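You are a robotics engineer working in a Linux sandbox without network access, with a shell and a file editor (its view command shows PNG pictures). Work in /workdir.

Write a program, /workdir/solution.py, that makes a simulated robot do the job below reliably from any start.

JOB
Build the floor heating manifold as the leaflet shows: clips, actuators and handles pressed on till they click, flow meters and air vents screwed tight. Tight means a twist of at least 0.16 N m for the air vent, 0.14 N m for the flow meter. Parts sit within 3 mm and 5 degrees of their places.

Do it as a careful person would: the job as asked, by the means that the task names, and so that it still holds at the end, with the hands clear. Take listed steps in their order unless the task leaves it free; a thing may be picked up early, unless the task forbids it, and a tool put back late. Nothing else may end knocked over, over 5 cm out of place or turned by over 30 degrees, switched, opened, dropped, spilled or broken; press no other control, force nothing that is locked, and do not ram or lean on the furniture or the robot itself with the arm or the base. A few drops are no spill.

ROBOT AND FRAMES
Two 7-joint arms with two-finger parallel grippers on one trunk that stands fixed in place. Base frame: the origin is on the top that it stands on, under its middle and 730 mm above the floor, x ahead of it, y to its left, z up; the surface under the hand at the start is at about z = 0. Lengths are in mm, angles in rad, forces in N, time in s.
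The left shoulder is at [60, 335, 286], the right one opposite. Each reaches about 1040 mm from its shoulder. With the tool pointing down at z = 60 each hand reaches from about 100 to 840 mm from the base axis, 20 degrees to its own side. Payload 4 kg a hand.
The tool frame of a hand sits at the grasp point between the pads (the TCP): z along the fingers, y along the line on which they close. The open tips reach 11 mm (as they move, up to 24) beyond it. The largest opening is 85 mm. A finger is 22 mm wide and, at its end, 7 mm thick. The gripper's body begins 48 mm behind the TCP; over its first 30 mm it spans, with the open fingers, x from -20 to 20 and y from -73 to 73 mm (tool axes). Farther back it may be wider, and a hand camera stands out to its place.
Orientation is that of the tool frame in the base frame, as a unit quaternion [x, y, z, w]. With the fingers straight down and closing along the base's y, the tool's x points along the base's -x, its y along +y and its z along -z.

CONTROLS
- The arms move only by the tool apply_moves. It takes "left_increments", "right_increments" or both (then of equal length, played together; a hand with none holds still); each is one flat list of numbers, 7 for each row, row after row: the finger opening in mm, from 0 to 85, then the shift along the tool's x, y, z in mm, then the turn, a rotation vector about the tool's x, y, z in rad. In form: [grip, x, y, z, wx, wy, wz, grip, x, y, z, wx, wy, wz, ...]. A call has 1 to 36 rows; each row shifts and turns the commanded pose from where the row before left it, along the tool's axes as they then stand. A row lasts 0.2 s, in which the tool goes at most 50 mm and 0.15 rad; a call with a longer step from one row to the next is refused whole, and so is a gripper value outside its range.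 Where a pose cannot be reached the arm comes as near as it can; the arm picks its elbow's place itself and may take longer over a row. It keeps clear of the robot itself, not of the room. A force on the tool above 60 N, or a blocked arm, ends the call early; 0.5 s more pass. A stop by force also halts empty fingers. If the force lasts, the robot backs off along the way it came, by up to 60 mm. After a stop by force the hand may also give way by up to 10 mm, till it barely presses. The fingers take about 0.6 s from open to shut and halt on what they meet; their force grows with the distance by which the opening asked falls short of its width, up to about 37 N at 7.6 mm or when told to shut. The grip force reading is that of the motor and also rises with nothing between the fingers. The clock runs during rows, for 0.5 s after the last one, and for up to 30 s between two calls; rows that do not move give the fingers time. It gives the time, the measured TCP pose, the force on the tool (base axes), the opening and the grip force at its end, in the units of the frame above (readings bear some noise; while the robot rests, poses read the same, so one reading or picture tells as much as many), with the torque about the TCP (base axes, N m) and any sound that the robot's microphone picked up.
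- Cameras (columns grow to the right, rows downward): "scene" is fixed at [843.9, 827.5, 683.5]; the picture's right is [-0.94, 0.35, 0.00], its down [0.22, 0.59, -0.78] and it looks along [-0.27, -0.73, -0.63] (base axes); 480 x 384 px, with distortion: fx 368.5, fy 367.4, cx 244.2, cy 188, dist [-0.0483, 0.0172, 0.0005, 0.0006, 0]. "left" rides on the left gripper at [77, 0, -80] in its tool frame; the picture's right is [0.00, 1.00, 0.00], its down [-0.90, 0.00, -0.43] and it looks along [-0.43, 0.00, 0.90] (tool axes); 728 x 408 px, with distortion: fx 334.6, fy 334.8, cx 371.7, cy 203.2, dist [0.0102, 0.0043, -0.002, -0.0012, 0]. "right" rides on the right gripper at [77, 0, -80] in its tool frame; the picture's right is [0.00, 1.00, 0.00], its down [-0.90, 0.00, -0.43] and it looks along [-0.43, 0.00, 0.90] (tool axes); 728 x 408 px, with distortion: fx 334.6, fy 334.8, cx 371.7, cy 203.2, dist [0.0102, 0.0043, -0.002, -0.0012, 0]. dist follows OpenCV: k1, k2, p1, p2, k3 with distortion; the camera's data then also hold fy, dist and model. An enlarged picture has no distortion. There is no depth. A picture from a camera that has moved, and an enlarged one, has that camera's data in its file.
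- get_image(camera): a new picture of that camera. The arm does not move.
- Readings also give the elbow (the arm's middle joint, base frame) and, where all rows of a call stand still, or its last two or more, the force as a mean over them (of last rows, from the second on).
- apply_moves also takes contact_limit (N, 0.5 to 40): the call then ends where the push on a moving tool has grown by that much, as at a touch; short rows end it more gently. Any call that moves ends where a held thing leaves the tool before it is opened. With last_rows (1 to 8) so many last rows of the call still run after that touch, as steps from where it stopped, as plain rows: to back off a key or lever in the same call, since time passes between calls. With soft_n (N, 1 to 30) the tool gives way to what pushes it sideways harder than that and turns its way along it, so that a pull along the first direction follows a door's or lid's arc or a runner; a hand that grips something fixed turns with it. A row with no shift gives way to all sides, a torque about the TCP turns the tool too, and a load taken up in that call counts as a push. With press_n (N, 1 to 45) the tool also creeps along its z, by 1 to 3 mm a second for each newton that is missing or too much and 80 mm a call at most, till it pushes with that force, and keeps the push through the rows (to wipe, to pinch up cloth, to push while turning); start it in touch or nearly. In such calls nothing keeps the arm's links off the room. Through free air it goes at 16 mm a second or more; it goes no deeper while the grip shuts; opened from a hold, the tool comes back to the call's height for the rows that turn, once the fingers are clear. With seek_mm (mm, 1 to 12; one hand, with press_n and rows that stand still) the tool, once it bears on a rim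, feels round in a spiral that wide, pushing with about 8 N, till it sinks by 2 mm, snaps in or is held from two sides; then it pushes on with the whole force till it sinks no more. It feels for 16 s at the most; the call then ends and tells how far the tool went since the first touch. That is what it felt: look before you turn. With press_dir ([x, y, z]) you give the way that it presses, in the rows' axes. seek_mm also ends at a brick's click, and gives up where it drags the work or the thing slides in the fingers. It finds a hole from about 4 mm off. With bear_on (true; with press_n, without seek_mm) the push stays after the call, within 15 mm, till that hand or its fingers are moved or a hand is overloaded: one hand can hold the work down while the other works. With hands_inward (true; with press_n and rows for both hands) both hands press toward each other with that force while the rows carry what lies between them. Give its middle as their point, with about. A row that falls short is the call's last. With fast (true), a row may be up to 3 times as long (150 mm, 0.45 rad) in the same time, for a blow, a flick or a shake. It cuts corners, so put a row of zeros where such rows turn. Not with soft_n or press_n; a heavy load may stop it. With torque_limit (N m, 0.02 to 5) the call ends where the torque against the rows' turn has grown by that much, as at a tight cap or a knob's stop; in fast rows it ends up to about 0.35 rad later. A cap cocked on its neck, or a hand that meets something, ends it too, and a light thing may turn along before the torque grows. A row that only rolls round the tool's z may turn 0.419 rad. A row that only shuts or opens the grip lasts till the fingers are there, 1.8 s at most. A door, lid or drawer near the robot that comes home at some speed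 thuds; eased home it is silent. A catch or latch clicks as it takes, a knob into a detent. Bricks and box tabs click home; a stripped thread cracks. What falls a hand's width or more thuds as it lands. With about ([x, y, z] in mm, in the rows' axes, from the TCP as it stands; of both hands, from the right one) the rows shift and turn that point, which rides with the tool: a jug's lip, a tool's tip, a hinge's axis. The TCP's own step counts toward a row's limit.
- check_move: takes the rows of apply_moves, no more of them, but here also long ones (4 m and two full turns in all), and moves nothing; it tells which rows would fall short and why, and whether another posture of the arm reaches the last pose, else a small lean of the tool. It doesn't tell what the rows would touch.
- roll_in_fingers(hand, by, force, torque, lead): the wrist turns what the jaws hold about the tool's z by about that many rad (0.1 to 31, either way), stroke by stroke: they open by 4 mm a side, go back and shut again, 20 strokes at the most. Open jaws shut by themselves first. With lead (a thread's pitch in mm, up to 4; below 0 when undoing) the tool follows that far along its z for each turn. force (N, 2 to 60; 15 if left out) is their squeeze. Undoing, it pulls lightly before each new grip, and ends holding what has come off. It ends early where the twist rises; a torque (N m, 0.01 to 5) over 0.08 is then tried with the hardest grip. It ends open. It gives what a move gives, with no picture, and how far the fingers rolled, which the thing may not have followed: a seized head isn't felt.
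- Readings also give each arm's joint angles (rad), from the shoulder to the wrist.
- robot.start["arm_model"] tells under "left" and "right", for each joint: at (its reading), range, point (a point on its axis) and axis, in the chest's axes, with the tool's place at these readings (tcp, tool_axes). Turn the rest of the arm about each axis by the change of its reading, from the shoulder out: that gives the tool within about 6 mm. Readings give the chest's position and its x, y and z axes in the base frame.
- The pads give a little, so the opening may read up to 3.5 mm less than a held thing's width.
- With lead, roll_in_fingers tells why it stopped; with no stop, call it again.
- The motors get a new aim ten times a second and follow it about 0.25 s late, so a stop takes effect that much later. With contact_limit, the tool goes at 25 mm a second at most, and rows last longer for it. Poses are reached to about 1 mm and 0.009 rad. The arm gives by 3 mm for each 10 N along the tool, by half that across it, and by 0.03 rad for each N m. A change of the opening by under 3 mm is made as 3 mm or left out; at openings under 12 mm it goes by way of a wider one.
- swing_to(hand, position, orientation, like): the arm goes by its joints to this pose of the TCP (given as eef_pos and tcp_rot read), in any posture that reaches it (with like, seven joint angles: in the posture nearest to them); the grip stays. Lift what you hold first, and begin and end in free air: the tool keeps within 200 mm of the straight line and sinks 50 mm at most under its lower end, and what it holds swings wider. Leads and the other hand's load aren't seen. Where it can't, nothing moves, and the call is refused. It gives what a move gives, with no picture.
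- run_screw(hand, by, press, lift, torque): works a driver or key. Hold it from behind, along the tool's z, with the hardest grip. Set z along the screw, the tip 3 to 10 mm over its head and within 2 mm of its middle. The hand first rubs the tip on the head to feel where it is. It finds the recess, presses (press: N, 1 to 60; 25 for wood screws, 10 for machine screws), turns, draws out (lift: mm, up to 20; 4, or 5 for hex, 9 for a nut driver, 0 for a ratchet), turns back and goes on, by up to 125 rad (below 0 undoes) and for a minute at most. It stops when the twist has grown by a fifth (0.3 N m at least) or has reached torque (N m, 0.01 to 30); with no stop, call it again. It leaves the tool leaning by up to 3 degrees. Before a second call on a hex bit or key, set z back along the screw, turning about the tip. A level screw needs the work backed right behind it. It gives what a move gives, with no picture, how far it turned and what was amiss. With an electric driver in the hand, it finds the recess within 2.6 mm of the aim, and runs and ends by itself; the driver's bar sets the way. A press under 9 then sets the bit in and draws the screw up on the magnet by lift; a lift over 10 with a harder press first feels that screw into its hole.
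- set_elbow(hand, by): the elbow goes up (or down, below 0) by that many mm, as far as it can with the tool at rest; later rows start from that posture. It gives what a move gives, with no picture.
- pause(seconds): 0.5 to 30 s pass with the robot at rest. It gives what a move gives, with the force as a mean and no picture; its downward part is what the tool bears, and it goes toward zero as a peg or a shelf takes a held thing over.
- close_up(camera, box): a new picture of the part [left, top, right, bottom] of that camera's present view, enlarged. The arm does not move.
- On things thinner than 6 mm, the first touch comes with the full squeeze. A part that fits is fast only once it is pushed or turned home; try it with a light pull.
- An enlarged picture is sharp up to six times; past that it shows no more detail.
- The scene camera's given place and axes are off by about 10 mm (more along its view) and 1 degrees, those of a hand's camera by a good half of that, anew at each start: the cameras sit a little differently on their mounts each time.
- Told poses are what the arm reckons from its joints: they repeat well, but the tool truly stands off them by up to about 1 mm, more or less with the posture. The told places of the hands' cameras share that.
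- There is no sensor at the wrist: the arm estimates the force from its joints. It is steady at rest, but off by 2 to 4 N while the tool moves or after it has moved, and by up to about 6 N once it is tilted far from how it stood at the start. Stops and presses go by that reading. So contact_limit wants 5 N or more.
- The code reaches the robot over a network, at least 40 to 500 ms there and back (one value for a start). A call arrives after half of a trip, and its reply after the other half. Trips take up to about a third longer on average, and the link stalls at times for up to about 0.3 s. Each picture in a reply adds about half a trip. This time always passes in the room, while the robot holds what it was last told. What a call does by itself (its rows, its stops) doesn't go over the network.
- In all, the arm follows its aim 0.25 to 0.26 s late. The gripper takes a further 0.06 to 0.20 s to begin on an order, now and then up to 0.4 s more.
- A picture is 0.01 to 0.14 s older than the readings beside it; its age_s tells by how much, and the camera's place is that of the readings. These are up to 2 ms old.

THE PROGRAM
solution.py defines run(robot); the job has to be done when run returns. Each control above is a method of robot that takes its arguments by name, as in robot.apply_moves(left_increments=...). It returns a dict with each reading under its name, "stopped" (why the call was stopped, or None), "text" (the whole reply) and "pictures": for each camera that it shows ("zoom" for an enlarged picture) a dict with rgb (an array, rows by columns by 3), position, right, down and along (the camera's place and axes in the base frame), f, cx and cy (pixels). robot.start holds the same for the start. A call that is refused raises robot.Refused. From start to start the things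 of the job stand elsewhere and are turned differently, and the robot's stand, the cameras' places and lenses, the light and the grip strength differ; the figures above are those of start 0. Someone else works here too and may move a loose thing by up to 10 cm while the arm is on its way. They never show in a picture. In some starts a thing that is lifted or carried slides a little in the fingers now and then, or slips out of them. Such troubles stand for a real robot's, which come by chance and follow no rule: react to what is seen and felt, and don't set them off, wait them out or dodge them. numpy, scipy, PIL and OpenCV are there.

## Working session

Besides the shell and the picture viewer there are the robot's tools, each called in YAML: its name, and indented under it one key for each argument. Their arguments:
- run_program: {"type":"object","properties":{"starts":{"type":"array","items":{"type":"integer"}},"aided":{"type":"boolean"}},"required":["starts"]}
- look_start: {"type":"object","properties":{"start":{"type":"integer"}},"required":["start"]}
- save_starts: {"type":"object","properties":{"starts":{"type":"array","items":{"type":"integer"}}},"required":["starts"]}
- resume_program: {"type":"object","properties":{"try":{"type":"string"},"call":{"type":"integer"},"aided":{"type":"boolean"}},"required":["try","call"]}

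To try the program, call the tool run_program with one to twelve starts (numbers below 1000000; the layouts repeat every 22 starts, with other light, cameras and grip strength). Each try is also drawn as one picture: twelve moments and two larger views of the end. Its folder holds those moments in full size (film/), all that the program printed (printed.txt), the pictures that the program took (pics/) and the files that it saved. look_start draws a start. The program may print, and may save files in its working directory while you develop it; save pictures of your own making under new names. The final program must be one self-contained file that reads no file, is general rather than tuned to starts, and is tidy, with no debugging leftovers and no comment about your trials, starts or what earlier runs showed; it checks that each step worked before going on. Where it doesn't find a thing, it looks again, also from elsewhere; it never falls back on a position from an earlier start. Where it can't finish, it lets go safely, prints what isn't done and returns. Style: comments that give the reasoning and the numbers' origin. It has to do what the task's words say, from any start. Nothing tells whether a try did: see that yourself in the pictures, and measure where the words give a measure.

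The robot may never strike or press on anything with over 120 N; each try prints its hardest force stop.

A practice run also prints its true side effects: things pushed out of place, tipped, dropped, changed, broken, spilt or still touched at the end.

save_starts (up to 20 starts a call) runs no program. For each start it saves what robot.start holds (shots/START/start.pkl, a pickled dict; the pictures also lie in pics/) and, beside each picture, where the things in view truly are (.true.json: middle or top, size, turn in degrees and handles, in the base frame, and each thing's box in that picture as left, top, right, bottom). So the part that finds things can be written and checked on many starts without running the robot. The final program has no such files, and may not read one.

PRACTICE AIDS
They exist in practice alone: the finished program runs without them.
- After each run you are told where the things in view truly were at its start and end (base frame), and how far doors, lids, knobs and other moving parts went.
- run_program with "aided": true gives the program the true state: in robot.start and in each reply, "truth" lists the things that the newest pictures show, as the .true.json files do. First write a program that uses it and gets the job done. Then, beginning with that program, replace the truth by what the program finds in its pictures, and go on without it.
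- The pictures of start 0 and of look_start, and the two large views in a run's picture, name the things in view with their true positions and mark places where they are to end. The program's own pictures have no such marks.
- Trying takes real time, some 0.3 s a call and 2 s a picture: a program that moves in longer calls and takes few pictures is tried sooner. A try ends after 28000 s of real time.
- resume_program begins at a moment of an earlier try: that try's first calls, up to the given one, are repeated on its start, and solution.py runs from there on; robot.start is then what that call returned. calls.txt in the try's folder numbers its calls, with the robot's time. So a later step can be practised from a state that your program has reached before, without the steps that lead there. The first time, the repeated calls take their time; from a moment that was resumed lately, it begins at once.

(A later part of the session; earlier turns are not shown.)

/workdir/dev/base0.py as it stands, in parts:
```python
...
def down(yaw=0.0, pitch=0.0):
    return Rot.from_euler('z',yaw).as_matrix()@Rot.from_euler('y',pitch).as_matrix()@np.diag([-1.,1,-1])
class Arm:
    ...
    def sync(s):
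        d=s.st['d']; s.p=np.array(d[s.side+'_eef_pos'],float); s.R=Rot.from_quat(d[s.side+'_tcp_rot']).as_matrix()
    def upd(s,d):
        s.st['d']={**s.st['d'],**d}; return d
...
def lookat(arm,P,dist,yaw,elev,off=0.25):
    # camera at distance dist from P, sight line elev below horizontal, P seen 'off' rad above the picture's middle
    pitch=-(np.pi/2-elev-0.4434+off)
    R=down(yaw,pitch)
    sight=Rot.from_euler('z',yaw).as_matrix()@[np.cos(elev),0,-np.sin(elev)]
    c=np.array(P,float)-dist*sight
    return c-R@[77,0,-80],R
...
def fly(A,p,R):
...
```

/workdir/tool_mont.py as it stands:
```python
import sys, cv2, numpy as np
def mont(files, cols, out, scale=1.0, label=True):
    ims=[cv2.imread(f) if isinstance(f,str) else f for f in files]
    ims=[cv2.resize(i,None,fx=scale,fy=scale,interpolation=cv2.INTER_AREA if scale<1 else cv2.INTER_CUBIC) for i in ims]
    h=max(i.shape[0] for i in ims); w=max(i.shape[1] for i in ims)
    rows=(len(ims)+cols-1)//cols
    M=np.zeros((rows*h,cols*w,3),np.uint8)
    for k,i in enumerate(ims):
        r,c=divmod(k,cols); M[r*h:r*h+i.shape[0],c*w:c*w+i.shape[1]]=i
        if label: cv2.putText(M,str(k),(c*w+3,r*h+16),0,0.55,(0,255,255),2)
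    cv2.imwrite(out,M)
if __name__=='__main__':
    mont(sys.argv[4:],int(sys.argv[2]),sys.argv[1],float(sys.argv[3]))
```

View /workdir/v/m1.png

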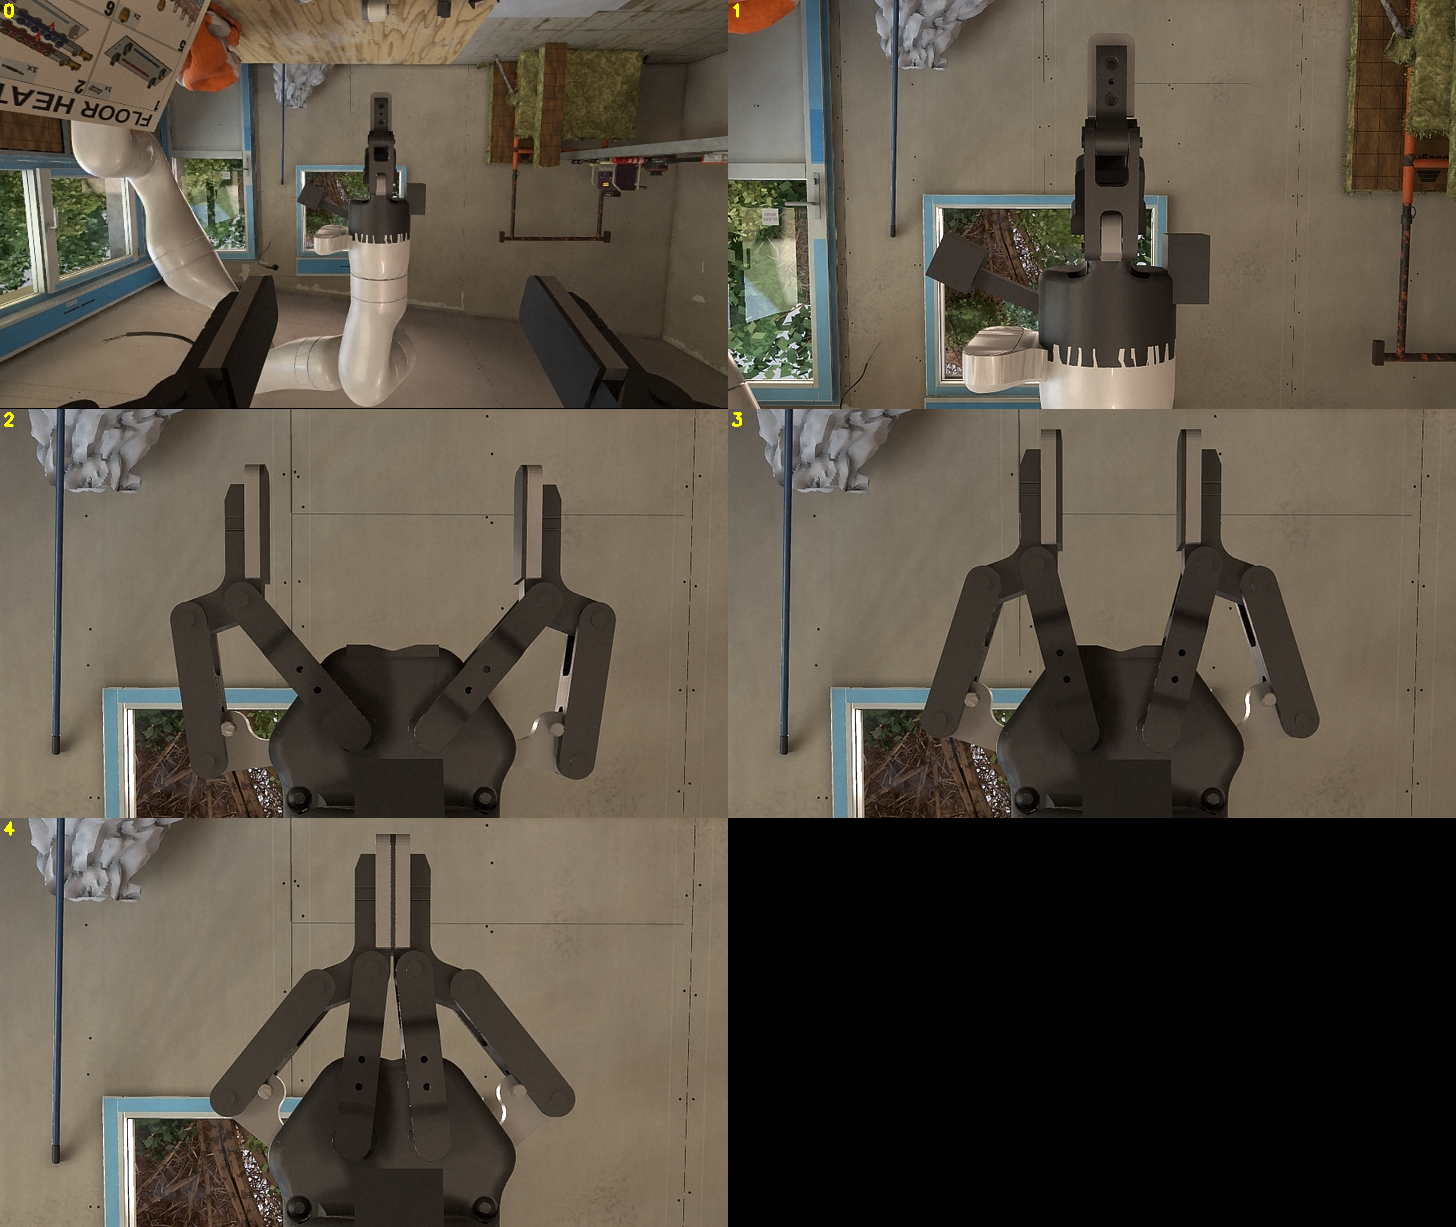

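```bash
cd /workdir
cat > dev/ba.py <<'E'
import pickle,cv2,numpy as np
from scipy.spatial.transform import Rotation as Rot
from scipy.optimize import least_squares
np.set_printoptions(precision=3,suppress=True,linewidth=150)
def load():
    L=[l for l in pickle.load(open('runs/008_start0/geo.pkl','rb'))[8:]]+pickle.load(open('runs/006_start0/geo.pkl','rb'))
    return L
def cam(pic,x):
    M=np.array([pic['right'],pic['down'],pic['along']]).T; u,_,v=np.linalg.svd(M); M=u@v
    return pic['position']+M@x[:3], M@Rot.from_rotvec(x[3:6]).as_matrix()
def K(pic): return np.array([[pic['f'],0,pic['cx']],[0,pic.get('fy',pic['f']),pic['cy']],[0,0,1]])
def proj(pic,x,P):
    c,M=cam(pic,x); q=(P-c)@M
    d=np.array(pic.get('dist',np.zeros(5))); a=q[...,0]/q[...,2]; b=q[...,1]/q[...,2]; r=a*a+b*b; k=1+d[0]*r+d[1]*r*r
    u=a*k+2*d[2]*a*b+d[3]*(r+2*a*a); v=b*k+d[2]*(r+2*b*b)+2*d[3]*a*b
    return np.stack([pic['cx']+pic['f']*u,pic['cy']+pic.get('fy',pic['f'])*v],-1),q[...,2]
def ortho(pic,x,box,z,res):
    X,Y=np.meshgrid(np.arange(box[0],box[1],res),np.arange(box[2],box[3],res),indexing='ij')
    uv,d=proj(pic,x,np.stack([X,Y,np.full_like(X,z)],-1)); uv[d<1]=-5
    return cv2.remap(pic['rgb'],uv[...,0].astype('f4'),uv[...,1].astype('f4'),cv2.INTER_CUBIC)
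if __name__=='__main__':
    L=load(); out={}
    sift=cv2.SIFT_create(1500,contrastThreshold=0.01)
    for side in ('left','right'):
        V=[l[4] for l in L if l[1]==side and l[4] is not None]
        F=[]
        for pic in V:
            k,d=sift.detectAndCompute(cv2.cvtColor(pic['rgb'],cv2.COLOR_RGB2GRAY),None)
            uv=np.array([q.pt for q in k])-0.25
            n=cv2.undistortPoints(uv[:,None],K(pic),np.array(pic.get('dist',np.zeros(5))))[:,0]
            n=np.c_[n,np.ones(len(n))]; F.append((n/np.linalg.norm(n,axis=1,keepdims=True),d))
        C=[cam(p,np.zeros(6)) for p in V]; pairs=[]
        bf=cv2.BFMatcher()
        for i in range(len(V)):
            for j in range(i):
                if np.linalg.norm(C[i][0]-C[j][0])<20 or len(F[i][0])<3 or len(F[j][0])<3: continue
                m=[(a.queryIdx,a.trainIdx) for a,b in bf.knnMatch(F[i][1],F[j][1],2) if a.distance<0.7*b.distance]
                for a,b in m: pairs.append((i,j,*F[i][0][a],*F[j][0][b],min(V[i]['f'],V[j]['f'])))
        p=np.array(pairs); I=p[:,0].astype(int); J=p[:,1].astype(int)
        c0=np.array([c[0] for c in C]); M0=np.array([c[1] for c in C])
        def res(x,sel):
            c=c0+M0@x[:3]; M=M0@Rot.from_rotvec(x[3:]).as_matrix()
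            a=np.einsum('nij,nj->ni',M[I[sel]],p[sel,2:5]); b=np.einsum('nij,nj->ni',M[J[sel]],p[sel,5:8])
            n=np.cross(a,b); return ((c[I[sel]]-c[J[sel]])*n).sum(1)/np.linalg.norm(n,axis=1)
        a=np.einsum('nij,nj->ni',M0[I],p[:,2:5]); b=np.einsum('nij,nj->ni',M0[J],p[:,5:8])
        Pa=c0[I]+a*((20-c0[I,2])/a[:,2])[:,None]; Pb=c0[J]+b*((20-c0[J,2])/b[:,2])[:,None]
        sel=(np.linalg.norm(Pa-Pb,axis=1)<40)&(Pa[:,0]<700)
        x=np.zeros(6)
        for s in (3,1,0.4): x=least_squares(res,x,args=(sel,),loss='cauchy',f_scale=s,x_scale=[1,1,1,.003,.003,.003]).x
        print(side,sel.sum(),x[:3],np.degrees(x[3:]),np.median(np.abs(res(x,sel)))); out[side]=x
    pickle.dump(out,open('dev/cal0.pkl','wb'))
E
time python3 dev/ba.py
```

```text
left 2948 [-9.88  -0.321 -0.461] [ 0.335  0.085 -0.01 ] 0.4712687306137995
right 4734 [-3.705  1.268  0.718] [0.024 0.391 0.3  ] 0.4325811484685078
real	0m15.691s
user	0m23.797s
sys	0m1.741s
```

```bash
cd /workdir; python3 - <<'E'
s=open('dev/ba.py').read()
i=s.index("if __name__")
s=s[:i]+'''
if __name__=='__main__':
    L=[l for l in load() if l[4] is not None]
    sift=cv2.SIFT_create(1500,contrastThreshold=0.01)
    V=[l[4] for l in L]; S=np.cumsum([l[0]=='full' for l in L])-1; ns=S.max()+1
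    side=np.array([l[1]=='right' for l in L],int)
    F=[]
    for pic in V:
        k,d=sift.detectAndCompute(cv2.cvtColor(pic['rgb'],cv2.COLOR_RGB2GRAY),None)
        uv=np.array([q.pt for q in k])-0.25
        n=cv2.undistortPoints(uv[:,None],K(pic),np.array(pic.get('dist',np.zeros(5))))[:,0]
        n=np.c_[n,np.ones(len(n))]; F.append((n/np.linalg.norm(n,axis=1,keepdims=True),d))
    C=[cam(p,np.zeros(6)) for p in V]; pairs=[]
    bf=cv2.BFMatcher()
    for i in range(len(V)):
        for j in range(i):
            if np.linalg.norm(C[i][0]-C[j][0])<20 or len(F[i][0])<3 or len(F[j][0])<3 or min(V[i]['f'],V[j]['f'])<400: continue
            m=[(a.queryIdx,a.trainIdx) for a,b in bf.knnMatch(F[i][1],F[j][1],2) if a.distance<0.7*b.distance]
            for a,b in m: pairs.append((i,j,*F[i][0][a],*F[j][0][b]))
    p=np.array(pairs); I=p[:,0].astype(int); J=p[:,1].astype(int)
    c0=np.array([c[0] for c in C]); M0=np.array([c[1] for c in C])
    a=np.einsum('nij,nj->ni',M0[I],p[:,2:5]); b=np.einsum('nij,nj->ni',M0[J],p[:,5:8])
    Pa=c0[I]+a*((20-c0[I,2])/a[:,2])[:,None]; Pb=c0[J]+b*((20-c0[J,2])/b[:,2])[:,None]
    sel=(np.linalg.norm(Pa-Pb,axis=1)<40)&(Pa[:,0]<700); p=p[sel];I=I[sel];J=J[sel]
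    sc=np.array([1,1,1,.002,.002,.002])
    def per(x): return (x[:12].reshape(2,6)[side]+x[12:].reshape(ns,6)[S])*sc
    def res(x,s):
        X=per(x); c=c0+np.einsum('nij,nj->ni',M0,X[:,:3]); M=M0@Rot.from_rotvec(X[:,3:]).as_matrix()
        a=np.einsum('nij,nj->ni',M[I],p[:,2:5]); b=np.einsum('nij,nj->ni',M[J],p[:,5:8])
        n=np.cross(a,b); r=((c[I]-c[J])*n).sum(1)/np.linalg.norm(n,axis=1)
        if s is None: return r
        return np.r_[np.sign(r)*np.sqrt(np.log1p((r/s)**2)),x[12:]/0.5]
    c=pickle.load(open('dev/cal0.pkl','rb'))
    x=np.r_[c['left']/sc,c['right']/sc,np.zeros(6*ns)]
    for s in (1,0.3,0.15): x=least_squares(res,x,args=(s,),max_nfev=25).x
    print(len(p),np.median(np.abs(res(x,None)))); print(x.reshape(-1,6))
    pickle.dump([(l[0],l[4],X) for l,X in zip(L,per(x))],open('dev/views0.pkl','wb'))
'''
open('dev/ba2.py','w').write(s)
E
time python3 dev/ba2.py
```

```text
4646 0.369533531236251
[[-9.967 -1.157 -0.301  2.664  0.789 -0.662]
 [-3.564  1.718  0.789  1.193  3.524  2.051]
 [ 0.197  0.586  0.418 -0.117 -0.762 -0.113]
 [-0.211 -1.004  0.21  -0.63  -0.295  0.191]
 [ 0.029  0.071 -0.081  0.513  0.68   0.073]
 [ 0.018  0.351 -0.162  0.233  0.211  0.297]
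 [-0.049  0.159  0.154 -0.146 -0.513 -0.351]
 [ 0.106  0.205  0.131 -0.092 -0.294  0.03 ]
 [-0.436 -0.159 -0.175 -0.029  0.104  0.035]
 [-0.245  0.246  0.226  0.111 -0.619 -0.044]
 [-0.004 -0.104  0.937 -0.486  0.167 -0.385]
 [-0.028  0.669 -0.322  0.287 -0.298  0.251]
 [-0.066 -0.439 -0.47  -0.007 -0.024 -0.161]
 [-0.336 -0.411  0.441 -0.09   0.573 -0.123]
 [ 0.445  0.019 -0.187 -0.041  0.427 -0.064]
 [ 0.253 -0.387 -0.187 -0.145 -0.298 -0.195]
 [ 0.132 -0.001  0.013  0.156  0.286  0.1  ]
 [ 0.038  0.336 -0.063  0.517  0.171  0.261]
 [ 0.084 -0.133 -0.105 -0.254  0.247  0.023]
 [-0.    -0.026  0.017  0.029  0.307  0.287]
 [ 0.072  0.023 -0.794  0.193 -0.072 -0.11 ]]
real	0m22.485s
user	0m36.348s
sys	0m2.092s
```

```bash
cd /workdir; cat > dev/orth.py <<'E'
import sys; sys.path.insert(0,'dev')
from ba import *
V=pickle.load(open('dev/views0.pkl','rb'))
def grid(im,box,res,step=10):
    im=im[:,:,::-1].copy()
    for x in range(int(np.ceil(box[0]/step))*step,int(box[1]),step):
        r=int(round((x-box[0])/res)); cv2.line(im,(0,r),(8,r),(0,255,0)); cv2.putText(im,str(x),(10,r+4),0,0.35,(0,255,0))
        for y in range(int(np.ceil(box[2]/step))*step,int(box[3]),step): cv2.circle(im,(int(round((y-box[2])/res)),r),1,(0,255,0),-1)
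    for y in range(int(np.ceil(box[2]/step/2))*step*2,int(box[3]),2*step):
        c=int(round((y-box[2])/res)); cv2.putText(im,str(y),(c-12,10),0,0.35,(0,255,0))
    return im
def mosaic(idx,box,z,res):
    out=None
    for i in idx:
        o=ortho(V[i][1],V[i][2],box,z,res)
        if out is None: out=o
        else:
            m=cv2.erode((o.sum(2)>0).astype('u1'),np.ones((5,5)))>0; out[m]=o[m]
    return grid(out,box,res)
if __name__=='__main__':
    cv2.imwrite('v/m1.png',np.vstack([mosaic(range(0,8),[370,550,-170,250],18,0.25),mosaic(range(0,8),[560,680,-170,250],68,0.25)]))
E
python3 dev/orth.py
```

```text
(no output)
```

View /workdir/v/m1.png

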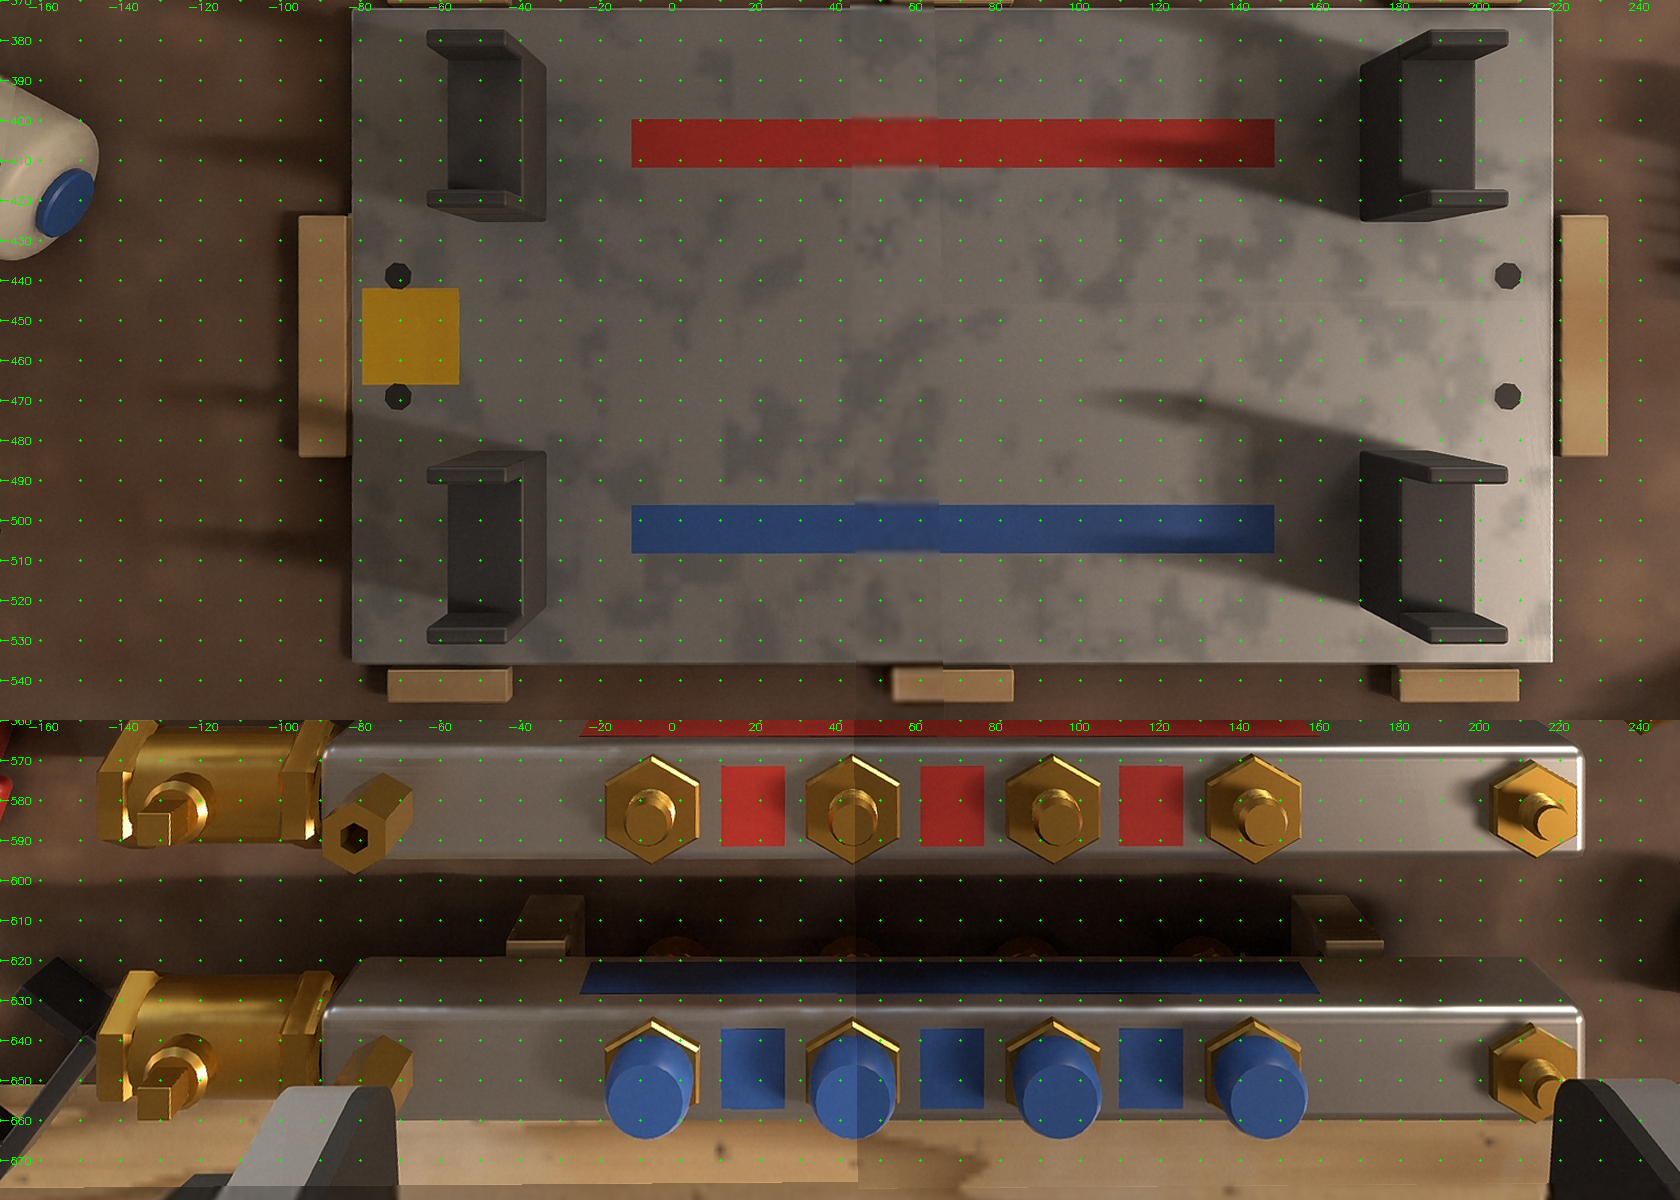

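```bash
cd /workdir
cat dev/base0.py > solution.py; cat >> solution.py <<'E'
def run(robot):
    st={'d':robot.start}; log=[]
    L=Arm(robot,'left',st); R=Arm(robot,'right',st)
    T=robot.start['truth']; T=T['things'] if isinstance(T,dict) else T
    b=[t for t in T if t['name']=='flow bar'][0]; ky=np.radians(b['yaw']); K=Rot.from_euler('z',ky).as_matrix()
    O=np.array([*b['centre'][:2],0])+K@[28,128,0]; y0=ky-np.pi/2
    def view(A,name,P,dist,yaw,elev,boxes=(),off=0.1):
        p,Rm=lookat(A,O+K@P,dist,y0+yaw,np.radians(elev),off)
        if fly(A,p,Rm) is None: return
        A.upd(robot.pause(seconds=0.5)); A.sync()
        r=robot.get_image(camera=A.side); log.append((name,A.side,A.p.copy(),A.R.copy(),r['pictures'][A.side]))
        for bx in boxes:
            r=robot.close_up(camera=A.side,box=bx); log.append((name+'_zoom',A.side,A.p.copy(),A.R.copy(),r['pictures']['zoom']))
    fly(R,O+K@[-400,0,330],down(y0-0.5))
    for A,s in ((L,1),(R,-1)):
        view(A,'plate',[0,-60,18],380,0,75,[[230,230,590,408]])
        view(A,'plate',[0,-40,18],380,s*np.pi/2,80)
        view(A,'plate',[0,-20,18],360,s*np.pi,75)
        view(A,'area',[s*330,-20,15],450,s*np.pi/2,85,[[130,40,410,197],[340,40,620,197],[130,150,410,307],[340,150,620,307]])
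        view(A,'area',[s*330,-20,15],450,s*np.pi/2,60)
        view(A,'area',[s*330,-20,15],450,0,60)
        fly(A,O+K@[s*400,0,330],down(y0+s*0.5))
    pickle.dump(dict(log=log,O=O,ky=ky,truth=T),open('survey.pkl','wb'))
E
sed -i 's/^    print(A.side,np.round(p),.err.*$/    pass/' solution.py
```

```text
(no output)
```

run_program:
  starts: [0,1,2,3,4,5,6,7,8,9]
  aided: true

```text
start 0: the program ran to its end; ended at 84 s after 49 calls; force stops 0; side effects: none; picture: runs/009_start0/film.png
truly, at the start (base frame, mm): flow bar middle [582.0, 40.0, 52.0], turned 90.0 degrees; dial thermometer middle [642.0, 383.0, 36.0], turned 90.0 degrees; return bar middle [648.0, 40.0, 52.0], turned 90.0 degrees; dial thermometer middle [642.0, 313.0, 36.0], turned 90.0 degrees; saddle clip middle [623.0, -399.0, 22.0], turned 18.0 degrees; saddle clip middle [692.0, -388.0, 9.0], turned 155.0 degrees; saddle clip middle [593.0, -297.0, 24.0], turned -21.0 degrees; saddle clip middle [672.0, -190.0, 24.0], turned 29.0 degrees; flow meter middle [333.0, 303.0, 11.0], turned 172.0 degrees; flow meter middle [508.0, 519.0, 11.0], turned -48.0 degrees; flow meter middle [421.0, 269.0, 26.0], turned -43.0 degrees; flow meter middle [412.0, 416.0, 26.0], turned -175.0 degrees; air vent middle [554.0, 279.0, 30.0], turned -159.0 degrees; air vent middle [477.0, 402.0, 30.0], turned -158.0 degrees; loop actuator middle [485.0, -222.0, 40.0], turned 90.0 degrees; loop actuator middle [497.0, -413.0, 19.0], turned -87.0 degrees
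truly, at the end (base frame, mm): flow bar middle [582.0, 40.0, 52.0], turned 90.0 degrees; dial thermometer middle [642.0, 383.0, 36.0], turned 90.0 degrees; return bar middle [648.0, 40.0, 52.0], turned 90.0 degrees; dial thermometer middle [642.0, 313.0, 36.0], turned 90.0 degrees; saddle clip middle [623.0, -399.0, 22.0], turned 18.0 degrees; saddle clip middle [692.0, -388.0, 9.0], turned 155.0 degrees; saddle clip middle [593.0, -297.0, 24.0], turned -21.0 degrees; saddle clip middle [672.0, -190.0, 24.0], turned 29.0 degrees; flow meter middle [333.0, 303.0, 11.0], turned 172.0 degrees; flow meter middle [508.0, 519.0, 11.0], turned -48.0 degrees; flow meter middle [421.0, 269.0, 26.0], turned -43.0 degrees; flow meter middle [412.0, 416.0, 26.0], turned -175.0 degrees; air vent middle [554.0, 279.0, 30.0], turned -159.0 degrees; air vent middle [477.0, 402.0, 30.0], turned -158.0 degrees; loop actuator middle [485.0, -222.0, 40.0], turned 90.0 degrees; loop actuator middle [497.0, -413.0, 19.0], turned -87.0 degrees

start 1: the program ran to its end; ended at 98 s after 49 calls; force stops 0; side effects: none; picture: runs/009_start1/film.png
truly, at the start (base frame, mm): flow bar middle [582.0, 40.0, 52.0], turned 90.0 degrees; dial thermometer middle [642.0, 383.0, 36.0], turned 90.0 degrees; return bar middle [648.0, 40.0, 52.0], turned 90.0 degrees; dial thermometer middle [642.0, 313.0, 36.0], turned 90.0 degrees; saddle clip middle [600.0, -190.0, 24.0], turned -29.0 degrees; saddle clip middle [676.0, -411.0, 14.0], turned -22.0 degrees; saddle clip middle [621.0, -296.0, 24.0], turned 172.0 degrees; saddle clip middle [571.0, -251.0, 24.0], turned -102.0 degrees; flow meter middle [552.0, 311.0, 26.0], turned -91.0 degrees; flow meter middle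 [639.0, 441.0, 26.0], turned -21.0 degrees; flow meter middle [468.0, 250.0, 28.0], turned 100.0 degrees; flow meter middle [581.0, 435.0, 26.0], turned 81.0 degrees; air vent middle [529.0, 256.0, 30.0], turned -135.0 degrees; air vent middle [511.0, 369.0, 30.0], turned 59.0 degrees; loop actuator middle [395.0, -139.0, 34.0], turned 74.0 degrees; loop actuator middle [477.0, -353.0, 34.0], turned 92.0 degrees
truly, at the end (base frame, mm): flow bar middle [582.0, 40.0, 52.0], turned 90.0 degrees; dial thermometer middle [642.0, 383.0, 36.0], turned 90.0 degrees; return bar middle [648.0, 40.0, 52.0], turned 90.0 degrees; dial thermometer middle [642.0, 313.0, 36.0], turned 90.0 degrees; saddle clip middle [600.0, -190.0, 24.0], turned -29.0 degrees; saddle clip middle [676.0, -411.0, 14.0], turned -22.0 degrees; saddle clip middle [621.0, -296.0, 24.0], turned 172.0 degrees; saddle clip middle [571.0, -251.0, 24.0], turned -102.0 degrees; flow meter middle [552.0, 311.0, 26.0], turned -91.0 degrees; flow meter middle [639.0, 441.0, 26.0], turned -21.0 degrees; flow meter middle [468.0, 250.0, 28.0], turned 100.0 degrees; flow meter middle [581.0, 435.0, 26.0], turned 81.0 degrees; air vent middle [529.0, 256.0, 30.0], turned -135.0 degrees; air vent middle [511.0, 369.0, 30.0], turned 59.0 degrees; loop actuator middle [395.0, -139.0, 34.0], turned 74.0 degrees; loop actuator middle [477.0, -353.0, 34.0], turned 92.0 degrees

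start 2: the program ran to its end; ended at 86 s after 49 calls; force stops 0; side effects: none; picture: runs/009_start2/film.png
truly, at the start (base frame, mm): flow bar middle [582.0, 40.0, 52.0], turned 90.0 degrees; dial thermometer middle [642.0, 383.0, 36.0], turned 90.0 degrees; return bar middle [648.0, 40.0, 52.0], turned 90.0 degrees; dial thermometer middle [642.0, 313.0, 36.0], turned 90.0 degrees; saddle clip middle [598.0, -205.0, 24.0], turned 101.0 degrees; saddle clip middle [568.0, -247.0, 29.0], turned 90.0 degrees; saddle clip middle [665.0, -281.0, 24.0], turned 27.0 degrees; saddle clip middle [597.0, -365.0, 24.0], turned -79.0 degrees; flow meter middle [626.0, 253.0, 26.0], turned -111.0 degrees; flow meter middle [566.0, 384.0, 26.0], turned -34.0 degrees; flow meter middle [527.0, 263.0, 26.0], turned -5.0 degrees; flow meter middle [427.0, 407.0, 26.0], turned 119.0 degrees; air vent middle [433.0, 257.0, 30.0], turned -117.0 degrees; air vent middle [379.0, 416.0, 30.0], turned -57.0 degrees; loop actuator middle [299.0, -239.0, 19.0], turned 178.0 degrees; loop actuator middle [456.0, -151.0, 34.0], turned -177.0 degrees
truly, at the end (base frame, mm): flow bar middle [582.0, 40.0, 52.0], turned 90.0 degrees; dial thermometer middle [642.0, 383.0, 36.0], turned 90.0 degrees; return bar middle [648.0, 40.0, 52.0], turned 90.0 degrees; dial thermometer middle [642.0, 313.0, 36.0], turned 90.0 degrees; saddle clip middle [598.0, -205.0, 24.0], turned 101.0 degrees; saddle clip middle [568.0, -247.0, 29.0], turned 90.0 degrees; saddle clip middle [665.0, -281.0, 24.0], turned 27.0 degrees; saddle clip middle [597.0, -365.0, 24.0], turned -79.0 degrees; flow meter middle [626.0, 253.0, 26.0], turned -111.0 degrees; flow meter middle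 [566.0, 384.0, 26.0], turned -34.0 degrees; flow meter middle [527.0, 263.0, 26.0], turned -5.0 degrees; flow meter middle [427.0, 407.0, 26.0], turned 119.0 degrees; air vent middle [433.0, 257.0, 30.0], turned -117.0 degrees; air vent middle [379.0, 416.0, 30.0], turned -57.0 degrees; loop actuator middle [299.0, -239.0, 19.0], turned 178.0 degrees; loop actuator middle [456.0, -151.0, 34.0], turned -177.0 degrees

start 3: the program ran to its end; ended at 102 s after 49 calls; force stops 0; side effects: none; picture: runs/009_start3/film.png
truly, at the start (base frame, mm): flow bar middle [582.0, 40.0, 52.0], turned 90.0 degrees; dial thermometer middle [642.0, 383.0, 36.0], turned 90.0 degrees; return bar middle [648.0, 40.0, 52.0], turned 90.0 degrees; dial thermometer middle [642.0, 313.0, 36.0], turned 90.0 degrees; saddle clip middle [568.0, -197.0, 29.0], turned 90.0 degrees; saddle clip middle [672.0, -393.0, 17.0], turned -90.0 degrees; saddle clip middle [555.0, -247.0, 24.0], turned 64.0 degrees; saddle clip middle [525.0, -409.0, 14.0], turned -153.0 degrees; flow meter middle [392.0, 506.0, 11.0], turned -53.0 degrees; flow meter middle [380.0, 424.0, 26.0], turned 147.0 degrees; flow meter middle [556.0, 320.0, 26.0], turned 136.0 degrees; flow meter middle [623.0, 427.0, 26.0], turned -81.0 degrees; air vent middle [226.0, 337.0, 15.0], turned 167.0 degrees; air vent middle [495.0, 443.0, 30.0], turned -112.0 degrees; loop actuator middle [468.0, -295.0, 34.0], turned 152.0 degrees; loop actuator middle [442.0, -151.0, 34.0], turned 160.0 degrees
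truly, at the end (base frame, mm): flow bar middle [582.0, 40.0, 52.0], turned 90.0 degrees; dial thermometer middle [642.0, 383.0, 36.0], turned 90.0 degrees; return bar middle [648.0, 40.0, 52.0], turned 90.0 degrees; dial thermometer middle [642.0, 313.0, 36.0], turned 90.0 degrees; saddle clip middle [568.0, -197.0, 29.0], turned 90.0 degrees; saddle clip middle [672.0, -393.0, 17.0], turned -90.0 degrees; saddle clip middle [555.0, -247.0, 24.0], turned 64.0 degrees; saddle clip middle [525.0, -409.0, 14.0], turned -153.0 degrees; flow meter middle [392.0, 506.0, 11.0], turned -53.0 degrees; flow meter middle [380.0, 424.0, 26.0], turned 147.0 degrees; flow meter middle [556.0, 320.0, 26.0], turned 136.0 degrees; flow meter middle [623.0, 427.0, 26.0], turned -81.0 degrees; air vent middle [226.0, 337.0, 15.0], turned 167.0 degrees; air vent middle [495.0, 443.0, 30.0], turned -112.0 degrees; loop actuator middle [468.0, -295.0, 34.0], turned 152.0 degrees; loop actuator middle [442.0, -151.0, 34.0], turned 160.0 degrees

start 4: the program ran to its end; ended at 110 s after 49 calls; force stops 0; side effects: none; picture: runs/009_start4/film.png
truly, at the start (base frame, mm): flow bar middle [582.0, 40.0, 52.0], turned 90.0 degrees; dial thermometer middle [642.0, 383.0, 36.0], turned 90.0 degrees; return bar middle [648.0, 40.0, 52.0], turned 90.0 degrees; dial thermometer middle [642.0, 313.0, 36.0], turned 90.0 degrees; saddle clip middle [617.0, -292.0, 24.0], turned 83.0 degrees; saddle clip middle [682.0, -289.0, 21.0], turned 53.0 degrees; saddle clip middle [528.0, -310.0, 24.0], turned -132.0 degrees; saddle clip middle [538.0, -400.0, 22.0], turned 174.0 degrees; flow meter middle [561.0, 324.0, 26.0], turned 150.0 degrees; flow meter middle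 [423.0, 324.0, 26.0], turned -24.0 degrees; flow meter middle [652.0, 255.0, 26.0], turned -55.0 degrees; flow meter middle [364.0, 348.0, 23.0], turned -106.0 degrees; air vent middle [543.0, 274.0, 30.0], turned -168.0 degrees; air vent middle [473.0, 330.0, 30.0], turned -96.0 degrees; loop actuator middle [472.0, -210.0, 34.0], turned 122.0 degrees; loop actuator middle [415.0, -154.0, 34.0], turned 33.0 degrees
truly, at the end (base frame, mm): flow bar middle [582.0, 40.0, 52.0], turned 90.0 degrees; dial thermometer middle [642.0, 383.0, 36.0], turned 90.0 degrees; return bar middle [648.0, 40.0, 52.0], turned 90.0 degrees; dial thermometer middle [642.0, 313.0, 36.0], turned 90.0 degrees; saddle clip middle [617.0, -292.0, 24.0], turned 83.0 degrees; saddle clip middle [682.0, -289.0, 21.0], turned 53.0 degrees; saddle clip middle [528.0, -310.0, 24.0], turned -132.0 degrees; saddle clip middle [538.0, -400.0, 22.0], turned 174.0 degrees; flow meter middle [561.0, 324.0, 26.0], turned 150.0 degrees; flow meter middle [423.0, 324.0, 26.0], turned -24.0 degrees; flow meter middle [652.0, 255.0, 26.0], turned -55.0 degrees; flow meter middle [364.0, 348.0, 23.0], turned -106.0 degrees; air vent middle [543.0, 274.0, 30.0], turned -168.0 degrees; air vent middle [473.0, 330.0, 30.0], turned -96.0 degrees; loop actuator middle [472.0, -210.0, 34.0], turned 122.0 degrees; loop actuator middle [415.0, -154.0, 34.0], turned 33.0 degrees

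start 5: the program ran to its end; ended at 85 s after 49 calls; force stops 0; side effects: none; picture: runs/009_start5/film.png
truly, at the start (base frame, mm): flow bar middle [582.0, 40.0, 52.0], turned 90.0 degrees; dial thermometer middle [642.0, 383.0, 36.0], turned 90.0 degrees; return bar middle [648.0, 40.0, 52.0], turned 90.0 degrees; dial thermometer middle [642.0, 313.0, 36.0], turned 90.0 degrees; saddle clip middle [613.0, -195.0, 24.0], turned 2.0 degrees; saddle clip middle [554.0, -354.0, 24.0], turned 36.0 degrees; saddle clip middle [627.0, -340.0, 24.0], turned -156.0 degrees; saddle clip middle [668.0, -404.0, 9.0], turned -169.0 degrees; flow meter middle [518.0, 299.0, 26.0], turned -178.0 degrees; flow meter middle [430.0, 450.0, 26.0], turned 74.0 degrees; flow meter middle [453.0, 264.0, 26.0], turned -11.0 degrees; flow meter middle [374.0, 374.0, 26.0], turned 60.0 degrees; air vent middle [629.0, 257.0, 30.0], turned -127.0 degrees; air vent middle [557.0, 432.0, 30.0], turned 95.0 degrees; loop actuator middle [396.0, -213.0, 34.0], turned -79.0 degrees; loop actuator middle [464.0, -231.0, 34.0], turned 81.0 degrees
truly, at the end (base frame, mm): flow bar middle [582.0, 40.0, 52.0], turned 90.0 degrees; dial thermometer middle [642.0, 383.0, 36.0], turned 90.0 degrees; return bar middle [648.0, 40.0, 52.0], turned 90.0 degrees; dial thermometer middle [642.0, 313.0, 36.0], turned 90.0 degrees; saddle clip middle [613.0, -195.0, 24.0], turned 2.0 degrees; saddle clip middle [554.0, -354.0, 24.0], turned 36.0 degrees; saddle clip middle [627.0, -340.0, 24.0], turned -156.0 degrees; saddle clip middle [668.0, -404.0, 9.0], turned -169.0 degrees; flow meter middle [518.0, 299.0, 26.0], turned -178.0 degrees; flow meter middle [430.0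, 450.0, 26.0], turned 74.0 degrees; flow meter middle [453.0, 264.0, 26.0], turned -11.0 degrees; flow meter middle [374.0, 374.0, 26.0], turned 60.0 degrees; air vent middle [629.0, 257.0, 30.0], turned -127.0 degrees; air vent middle [557.0, 432.0, 30.0], turned 95.0 degrees; loop actuator middle [396.0, -213.0, 34.0], turned -79.0 degrees; loop actuator middle [464.0, -231.0, 34.0], turned 81.0 degrees

start 6: the program ran to its end; ended at 118 s after 41 calls; force stops 0; side effects: none; picture: runs/009_start6/film.png
truly, at the start (base frame, mm): flow bar middle [511.0, -29.0, 52.0], turned 45.0 degrees; dial thermometer middle [795.0, 170.0, 36.0], turned 45.0 degrees; return bar middle [558.0, -76.0, 52.0], turned 45.0 degrees; dial thermometer middle [746.0, 121.0, 36.0], turned 45.0 degrees; saddle clip middle [388.0, -233.0, 24.0], turned 65.0 degrees; saddle clip middle [205.0, -343.0, 17.0], turned -128.0 degrees; saddle clip middle [294.0, -246.0, 24.0], turned 78.0 degrees; saddle clip middle [227.0, -293.0, 29.0], turned 45.0 degrees; flow meter middle [685.0, 186.0, 26.0], turned 150.0 degrees; flow meter middle [913.0, 229.0, 11.0], turned 162.0 degrees; flow meter middle [710.0, -10.0, 11.0], turned -38.0 degrees; flow meter middle [805.0, 255.0, 26.0], turned 84.0 degrees; air vent middle [626.0, 161.0, 30.0], turned 150.0 degrees; air vent middle [743.0, 308.0, 30.0], turned 81.0 degrees; loop actuator middle [278.0, -150.0, 34.0], turned -155.0 degrees; loop actuator middle [172.0, -237.0, 34.0], turned 160.0 degrees
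truly, at the end (base frame, mm): flow bar middle [511.0, -29.0, 52.0], turned 45.0 degrees; dial thermometer middle [795.0, 170.0, 36.0], turned 45.0 degrees; return bar middle [558.0, -76.0, 52.0], turned 45.0 degrees; dial thermometer middle [746.0, 121.0, 36.0], turned 45.0 degrees; saddle clip middle [388.0, -233.0, 24.0], turned 65.0 degrees; saddle clip middle [205.0, -343.0, 17.0], turned -128.0 degrees; saddle clip middle [294.0, -246.0, 24.0], turned 78.0 degrees; saddle clip middle [227.0, -293.0, 29.0], turned 45.0 degrees; flow meter middle [685.0, 186.0, 26.0], turned 150.0 degrees; flow meter middle [913.0, 229.0, 11.0], turned 162.0 degrees; flow meter middle [710.0, -10.0, 11.0], turned -38.0 degrees; flow meter middle [805.0, 255.0, 26.0], turned 84.0 degrees; air vent middle [626.0, 161.0, 30.0], turned 150.0 degrees; air vent middle [743.0, 308.0, 30.0], turned 81.0 degrees; loop actuator middle [278.0, -150.0, 34.0], turned -155.0 degrees; loop actuator middle [172.0, -237.0, 34.0], turned 160.0 degrees
no ik [698.3836893  311.11875404 366.39013066]
no ik [723.13203436 364.15137034 330.        ]

start 7: the program ran to its end; ended at 87 s after 49 calls; force stops 0; side effects: none; picture: runs/009_start7/film.png
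truly, at the start (base frame, mm): flow bar middle [582.0, -10.0, 52.0], turned 90.0 degrees; dial thermometer middle [642.0, 333.0, 36.0], turned 90.0 degrees; return bar middle [648.0, -10.0, 52.0], turned 90.0 degrees; dial thermometer middle [642.0, 263.0, 36.0], turned 90.0 degrees; saddle clip middle [692.0, -376.0, 20.0], turned 3.0 degrees; saddle clip middle [668.0, -254.0, 24.0], turned -32.0 degrees; saddle clip middle [568.0, -347.0, 29.0], turned 90.0 degrees; saddle clip middle [605.0, -403.0, 24.0], turned 142.0 degrees; flow meter middle [523.0, 226.0, 26.0], turned 20.0 degrees; flow meter middle [371.0, 327.0, 26.0], turned -110.0 degrees; flow meter middle [445.0, 427.0, 21.0], turned 111.0 degrees; flow meter middle [492.0, 387.0, 26.0], turned 23.0 degrees; air vent middle [419.0, 253.0, 30.0], turned -58.0 degrees; air vent middle [553.0, 306.0, 30.0], turned 23.0 degrees; loop actuator middle [371.0, -280.0, 34.0], turned -24.0 degrees; loop actuator middle [443.0, -196.0, 34.0], turned 145.0 degrees
truly, at the end (base frame, mm): flow bar middle [582.0, -10.0, 52.0], turned 90.0 degrees; dial thermometer middle [642.0, 333.0, 36.0], turned 90.0 degrees; return bar middle [648.0, -10.0, 52.0], turned 90.0 degrees; dial thermometer middle [642.0, 263.0, 36.0], turned 90.0 degrees; saddle clip middle [692.0, -376.0, 20.0], turned 3.0 degrees; saddle clip middle [668.0, -254.0, 24.0], turned -32.0 degrees; saddle clip middle [568.0, -347.0, 29.0], turned 90.0 degrees; saddle clip middle [605.0, -403.0, 24.0], turned 142.0 degrees; flow meter middle [523.0, 226.0, 26.0], turned 20.0 degrees; flow meter middle [371.0, 327.0, 26.0], turned -110.0 degrees; flow meter middle [445.0, 427.0, 21.0], turned 111.0 degrees; flow meter middle [492.0, 387.0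, 26.0], turned 23.0 degrees; air vent middle [419.0, 253.0, 30.0], turned -58.0 degrees; air vent middle [553.0, 306.0, 30.0], turned 23.0 degrees; loop actuator middle [371.0, -280.0, 34.0], turned -24.0 degrees; loop actuator middle [443.0, -196.0, 34.0], turned 145.0 degrees

start 8: the program ran to its end; ended at 87 s after 49 calls; force stops 0; side effects: none; picture: runs/009_start8/film.png
truly, at the start (base frame, mm): flow bar middle [582.0, -10.0, 52.0], turned 90.0 degrees; dial thermometer middle [642.0, 333.0, 36.0], turned 90.0 degrees; return bar middle [648.0, -10.0, 52.0], turned 90.0 degrees; dial thermometer middle [642.0, 263.0, 36.0], turned 90.0 degrees; saddle clip middle [568.0, -247.0, 29.0], turned 90.0 degrees; saddle clip middle [581.0, -331.0, 24.0], turned -169.0 degrees; saddle clip middle [648.0, -368.0, 24.0], turned -117.0 degrees; saddle clip middle [530.0, -423.0, 24.0], turned -136.0 degrees; flow meter middle [256.0, 369.0, 11.0], turned 161.0 degrees; flow meter middle [656.0, 464.0, 11.0], turned -94.0 degrees; flow meter middle [381.0, 257.0, 26.0], turned 60.0 degrees; flow meter middle [573.0, 372.0, 26.0], turned -149.0 degrees; air vent middle [549.0, 283.0, 30.0], turned -14.0 degrees; air vent middle [513.0, 382.0, 30.0], turned -123.0 degrees; loop actuator middle [469.0, -241.0, 34.0], turned -63.0 degrees; loop actuator middle [479.0, -305.0, 34.0], turned -157.0 degrees
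truly, at the end (base frame, mm): flow bar middle [582.0, -10.0, 52.0], turned 90.0 degrees; dial thermometer middle [642.0, 333.0, 36.0], turned 90.0 degrees; return bar middle [648.0, -10.0, 52.0], turned 90.0 degrees; dial thermometer middle [642.0, 263.0, 36.0], turned 90.0 degrees; saddle clip middle [568.0, -247.0, 29.0], turned 90.0 degrees; saddle clip middle [581.0, -331.0, 24.0], turned -169.0 degrees; saddle clip middle [648.0, -368.0, 24.0], turned -117.0 degrees; saddle clip middle [530.0, -423.0, 24.0], turned -136.0 degrees; flow meter middle [256.0, 369.0, 11.0], turned 161.0 degrees; flow meter middle [656.0, 464.0, 11.0], turned -94.0 degrees; flow meter middle [381.0, 257.0, 26.0], turned 60.0 degrees; flow meter middle [573.0, 372.0, 26.0], turned -149.0 degrees; air vent middle [549.0, 283.0, 30.0], turned -14.0 degrees; air vent middle [513.0, 382.0, 30.0], turned -123.0 degrees; loop actuator middle [469.0, -241.0, 34.0], turned -63.0 degrees; loop actuator middle [479.0, -305.0, 34.0], turned -157.0 degrees

start 9: the program ran to its end; ended at 96 s after 49 calls; force stops 0; side effects: none; picture: runs/009_start9/film.png
truly, at the start (base frame, mm): flow bar middle [582.0, 40.0, 52.0], turned 90.0 degrees; dial thermometer middle [642.0, 383.0, 36.0], turned 90.0 degrees; return bar middle [648.0, 40.0, 52.0], turned 90.0 degrees; dial thermometer middle [642.0, 313.0, 36.0], turned 90.0 degrees; saddle clip middle [568.0, -321.0, 24.0], turned -105.0 degrees; saddle clip middle [531.0, -402.0, 17.0], turned -47.0 degrees; saddle clip middle [630.0, -209.0, 24.0], turned 163.0 degrees; saddle clip middle [631.0, -323.0, 24.0], turned -60.0 degrees; flow meter middle [546.0, 269.0, 26.0], turned 8.0 degrees; flow meter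 middle [447.0, 379.0, 26.0], turned 83.0 degrees; flow meter middle [482.0, 249.0, 26.0], turned -152.0 degrees; flow meter middle [392.0, 353.0, 26.0], turned 40.0 degrees; air vent middle [392.0, 460.0, 30.0], turned -163.0 degrees; air vent middle [535.0, 408.0, 30.0], turned -127.0 degrees; loop actuator middle [525.0, -178.0, 34.0], turned -14.0 degrees; loop actuator middle [485.0, -302.0, 40.0], turned 90.0 degrees
truly, at the end (base frame, mm): flow bar middle [582.0, 40.0, 52.0], turned 90.0 degrees; dial thermometer middle [642.0, 383.0, 36.0], turned 90.0 degrees; return bar middle [648.0, 40.0, 52.0], turned 90.0 degrees; dial thermometer middle [642.0, 313.0, 36.0], turned 90.0 degrees; saddle clip middle [568.0, -321.0, 24.0], turned -105.0 degrees; saddle clip middle [531.0, -402.0, 17.0], turned -47.0 degrees; saddle clip middle [630.0, -209.0, 24.0], turned 163.0 degrees; saddle clip middle [631.0, -323.0, 24.0], turned -60.0 degrees; flow meter middle [546.0, 269.0, 26.0], turned 8.0 degrees; flow meter middle [447.0, 379.0, 26.0], turned 83.0 degrees; flow meter middle [482.0, 249.0, 26.0], turned -152.0 degrees; flow meter middle [392.0, 353.0, 26.0], turned 40.0 degrees; air vent middle [392.0, 460.0, 30.0], turned -163.0 degrees; air vent middle [535.0, 408.0, 30.0], turned -127.0 degrees; loop actuator middle [525.0, -178.0, 34.0], turned -14.0 degrees; loop actuator middle [485.0, -302.0, 40.0], turned 90.0 degrees
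```

```bash
cd /workdir; ls runs
```

```text
002_start1
003_start0
004_start0
005_start0
006_start0
007_start0
008_start0
009_start0
009_start1
009_start2
009_start3
009_start4
009_start5
009_start6
009_start7
009_start8
009_start9
```

```bash
cd /workdir
python3 - <<'E'
import pickle,cv2
from tool_mont import mont
ims=[]
for s in (1,3,4,6,7,9):
    log=pickle.load(open(f'runs/009_start{s}/survey.pkl','rb'))['log']
    for side in ('left','right'):
        ims.append([l[4]['rgb'][:,:,::-1].copy() for l in log if l[0]=='area' and l[1]==side][0 if s!=6 else 1][:330,60:668])
mont(ims,3,'v/m1.png',1)
E
```

```text
(no output)
```

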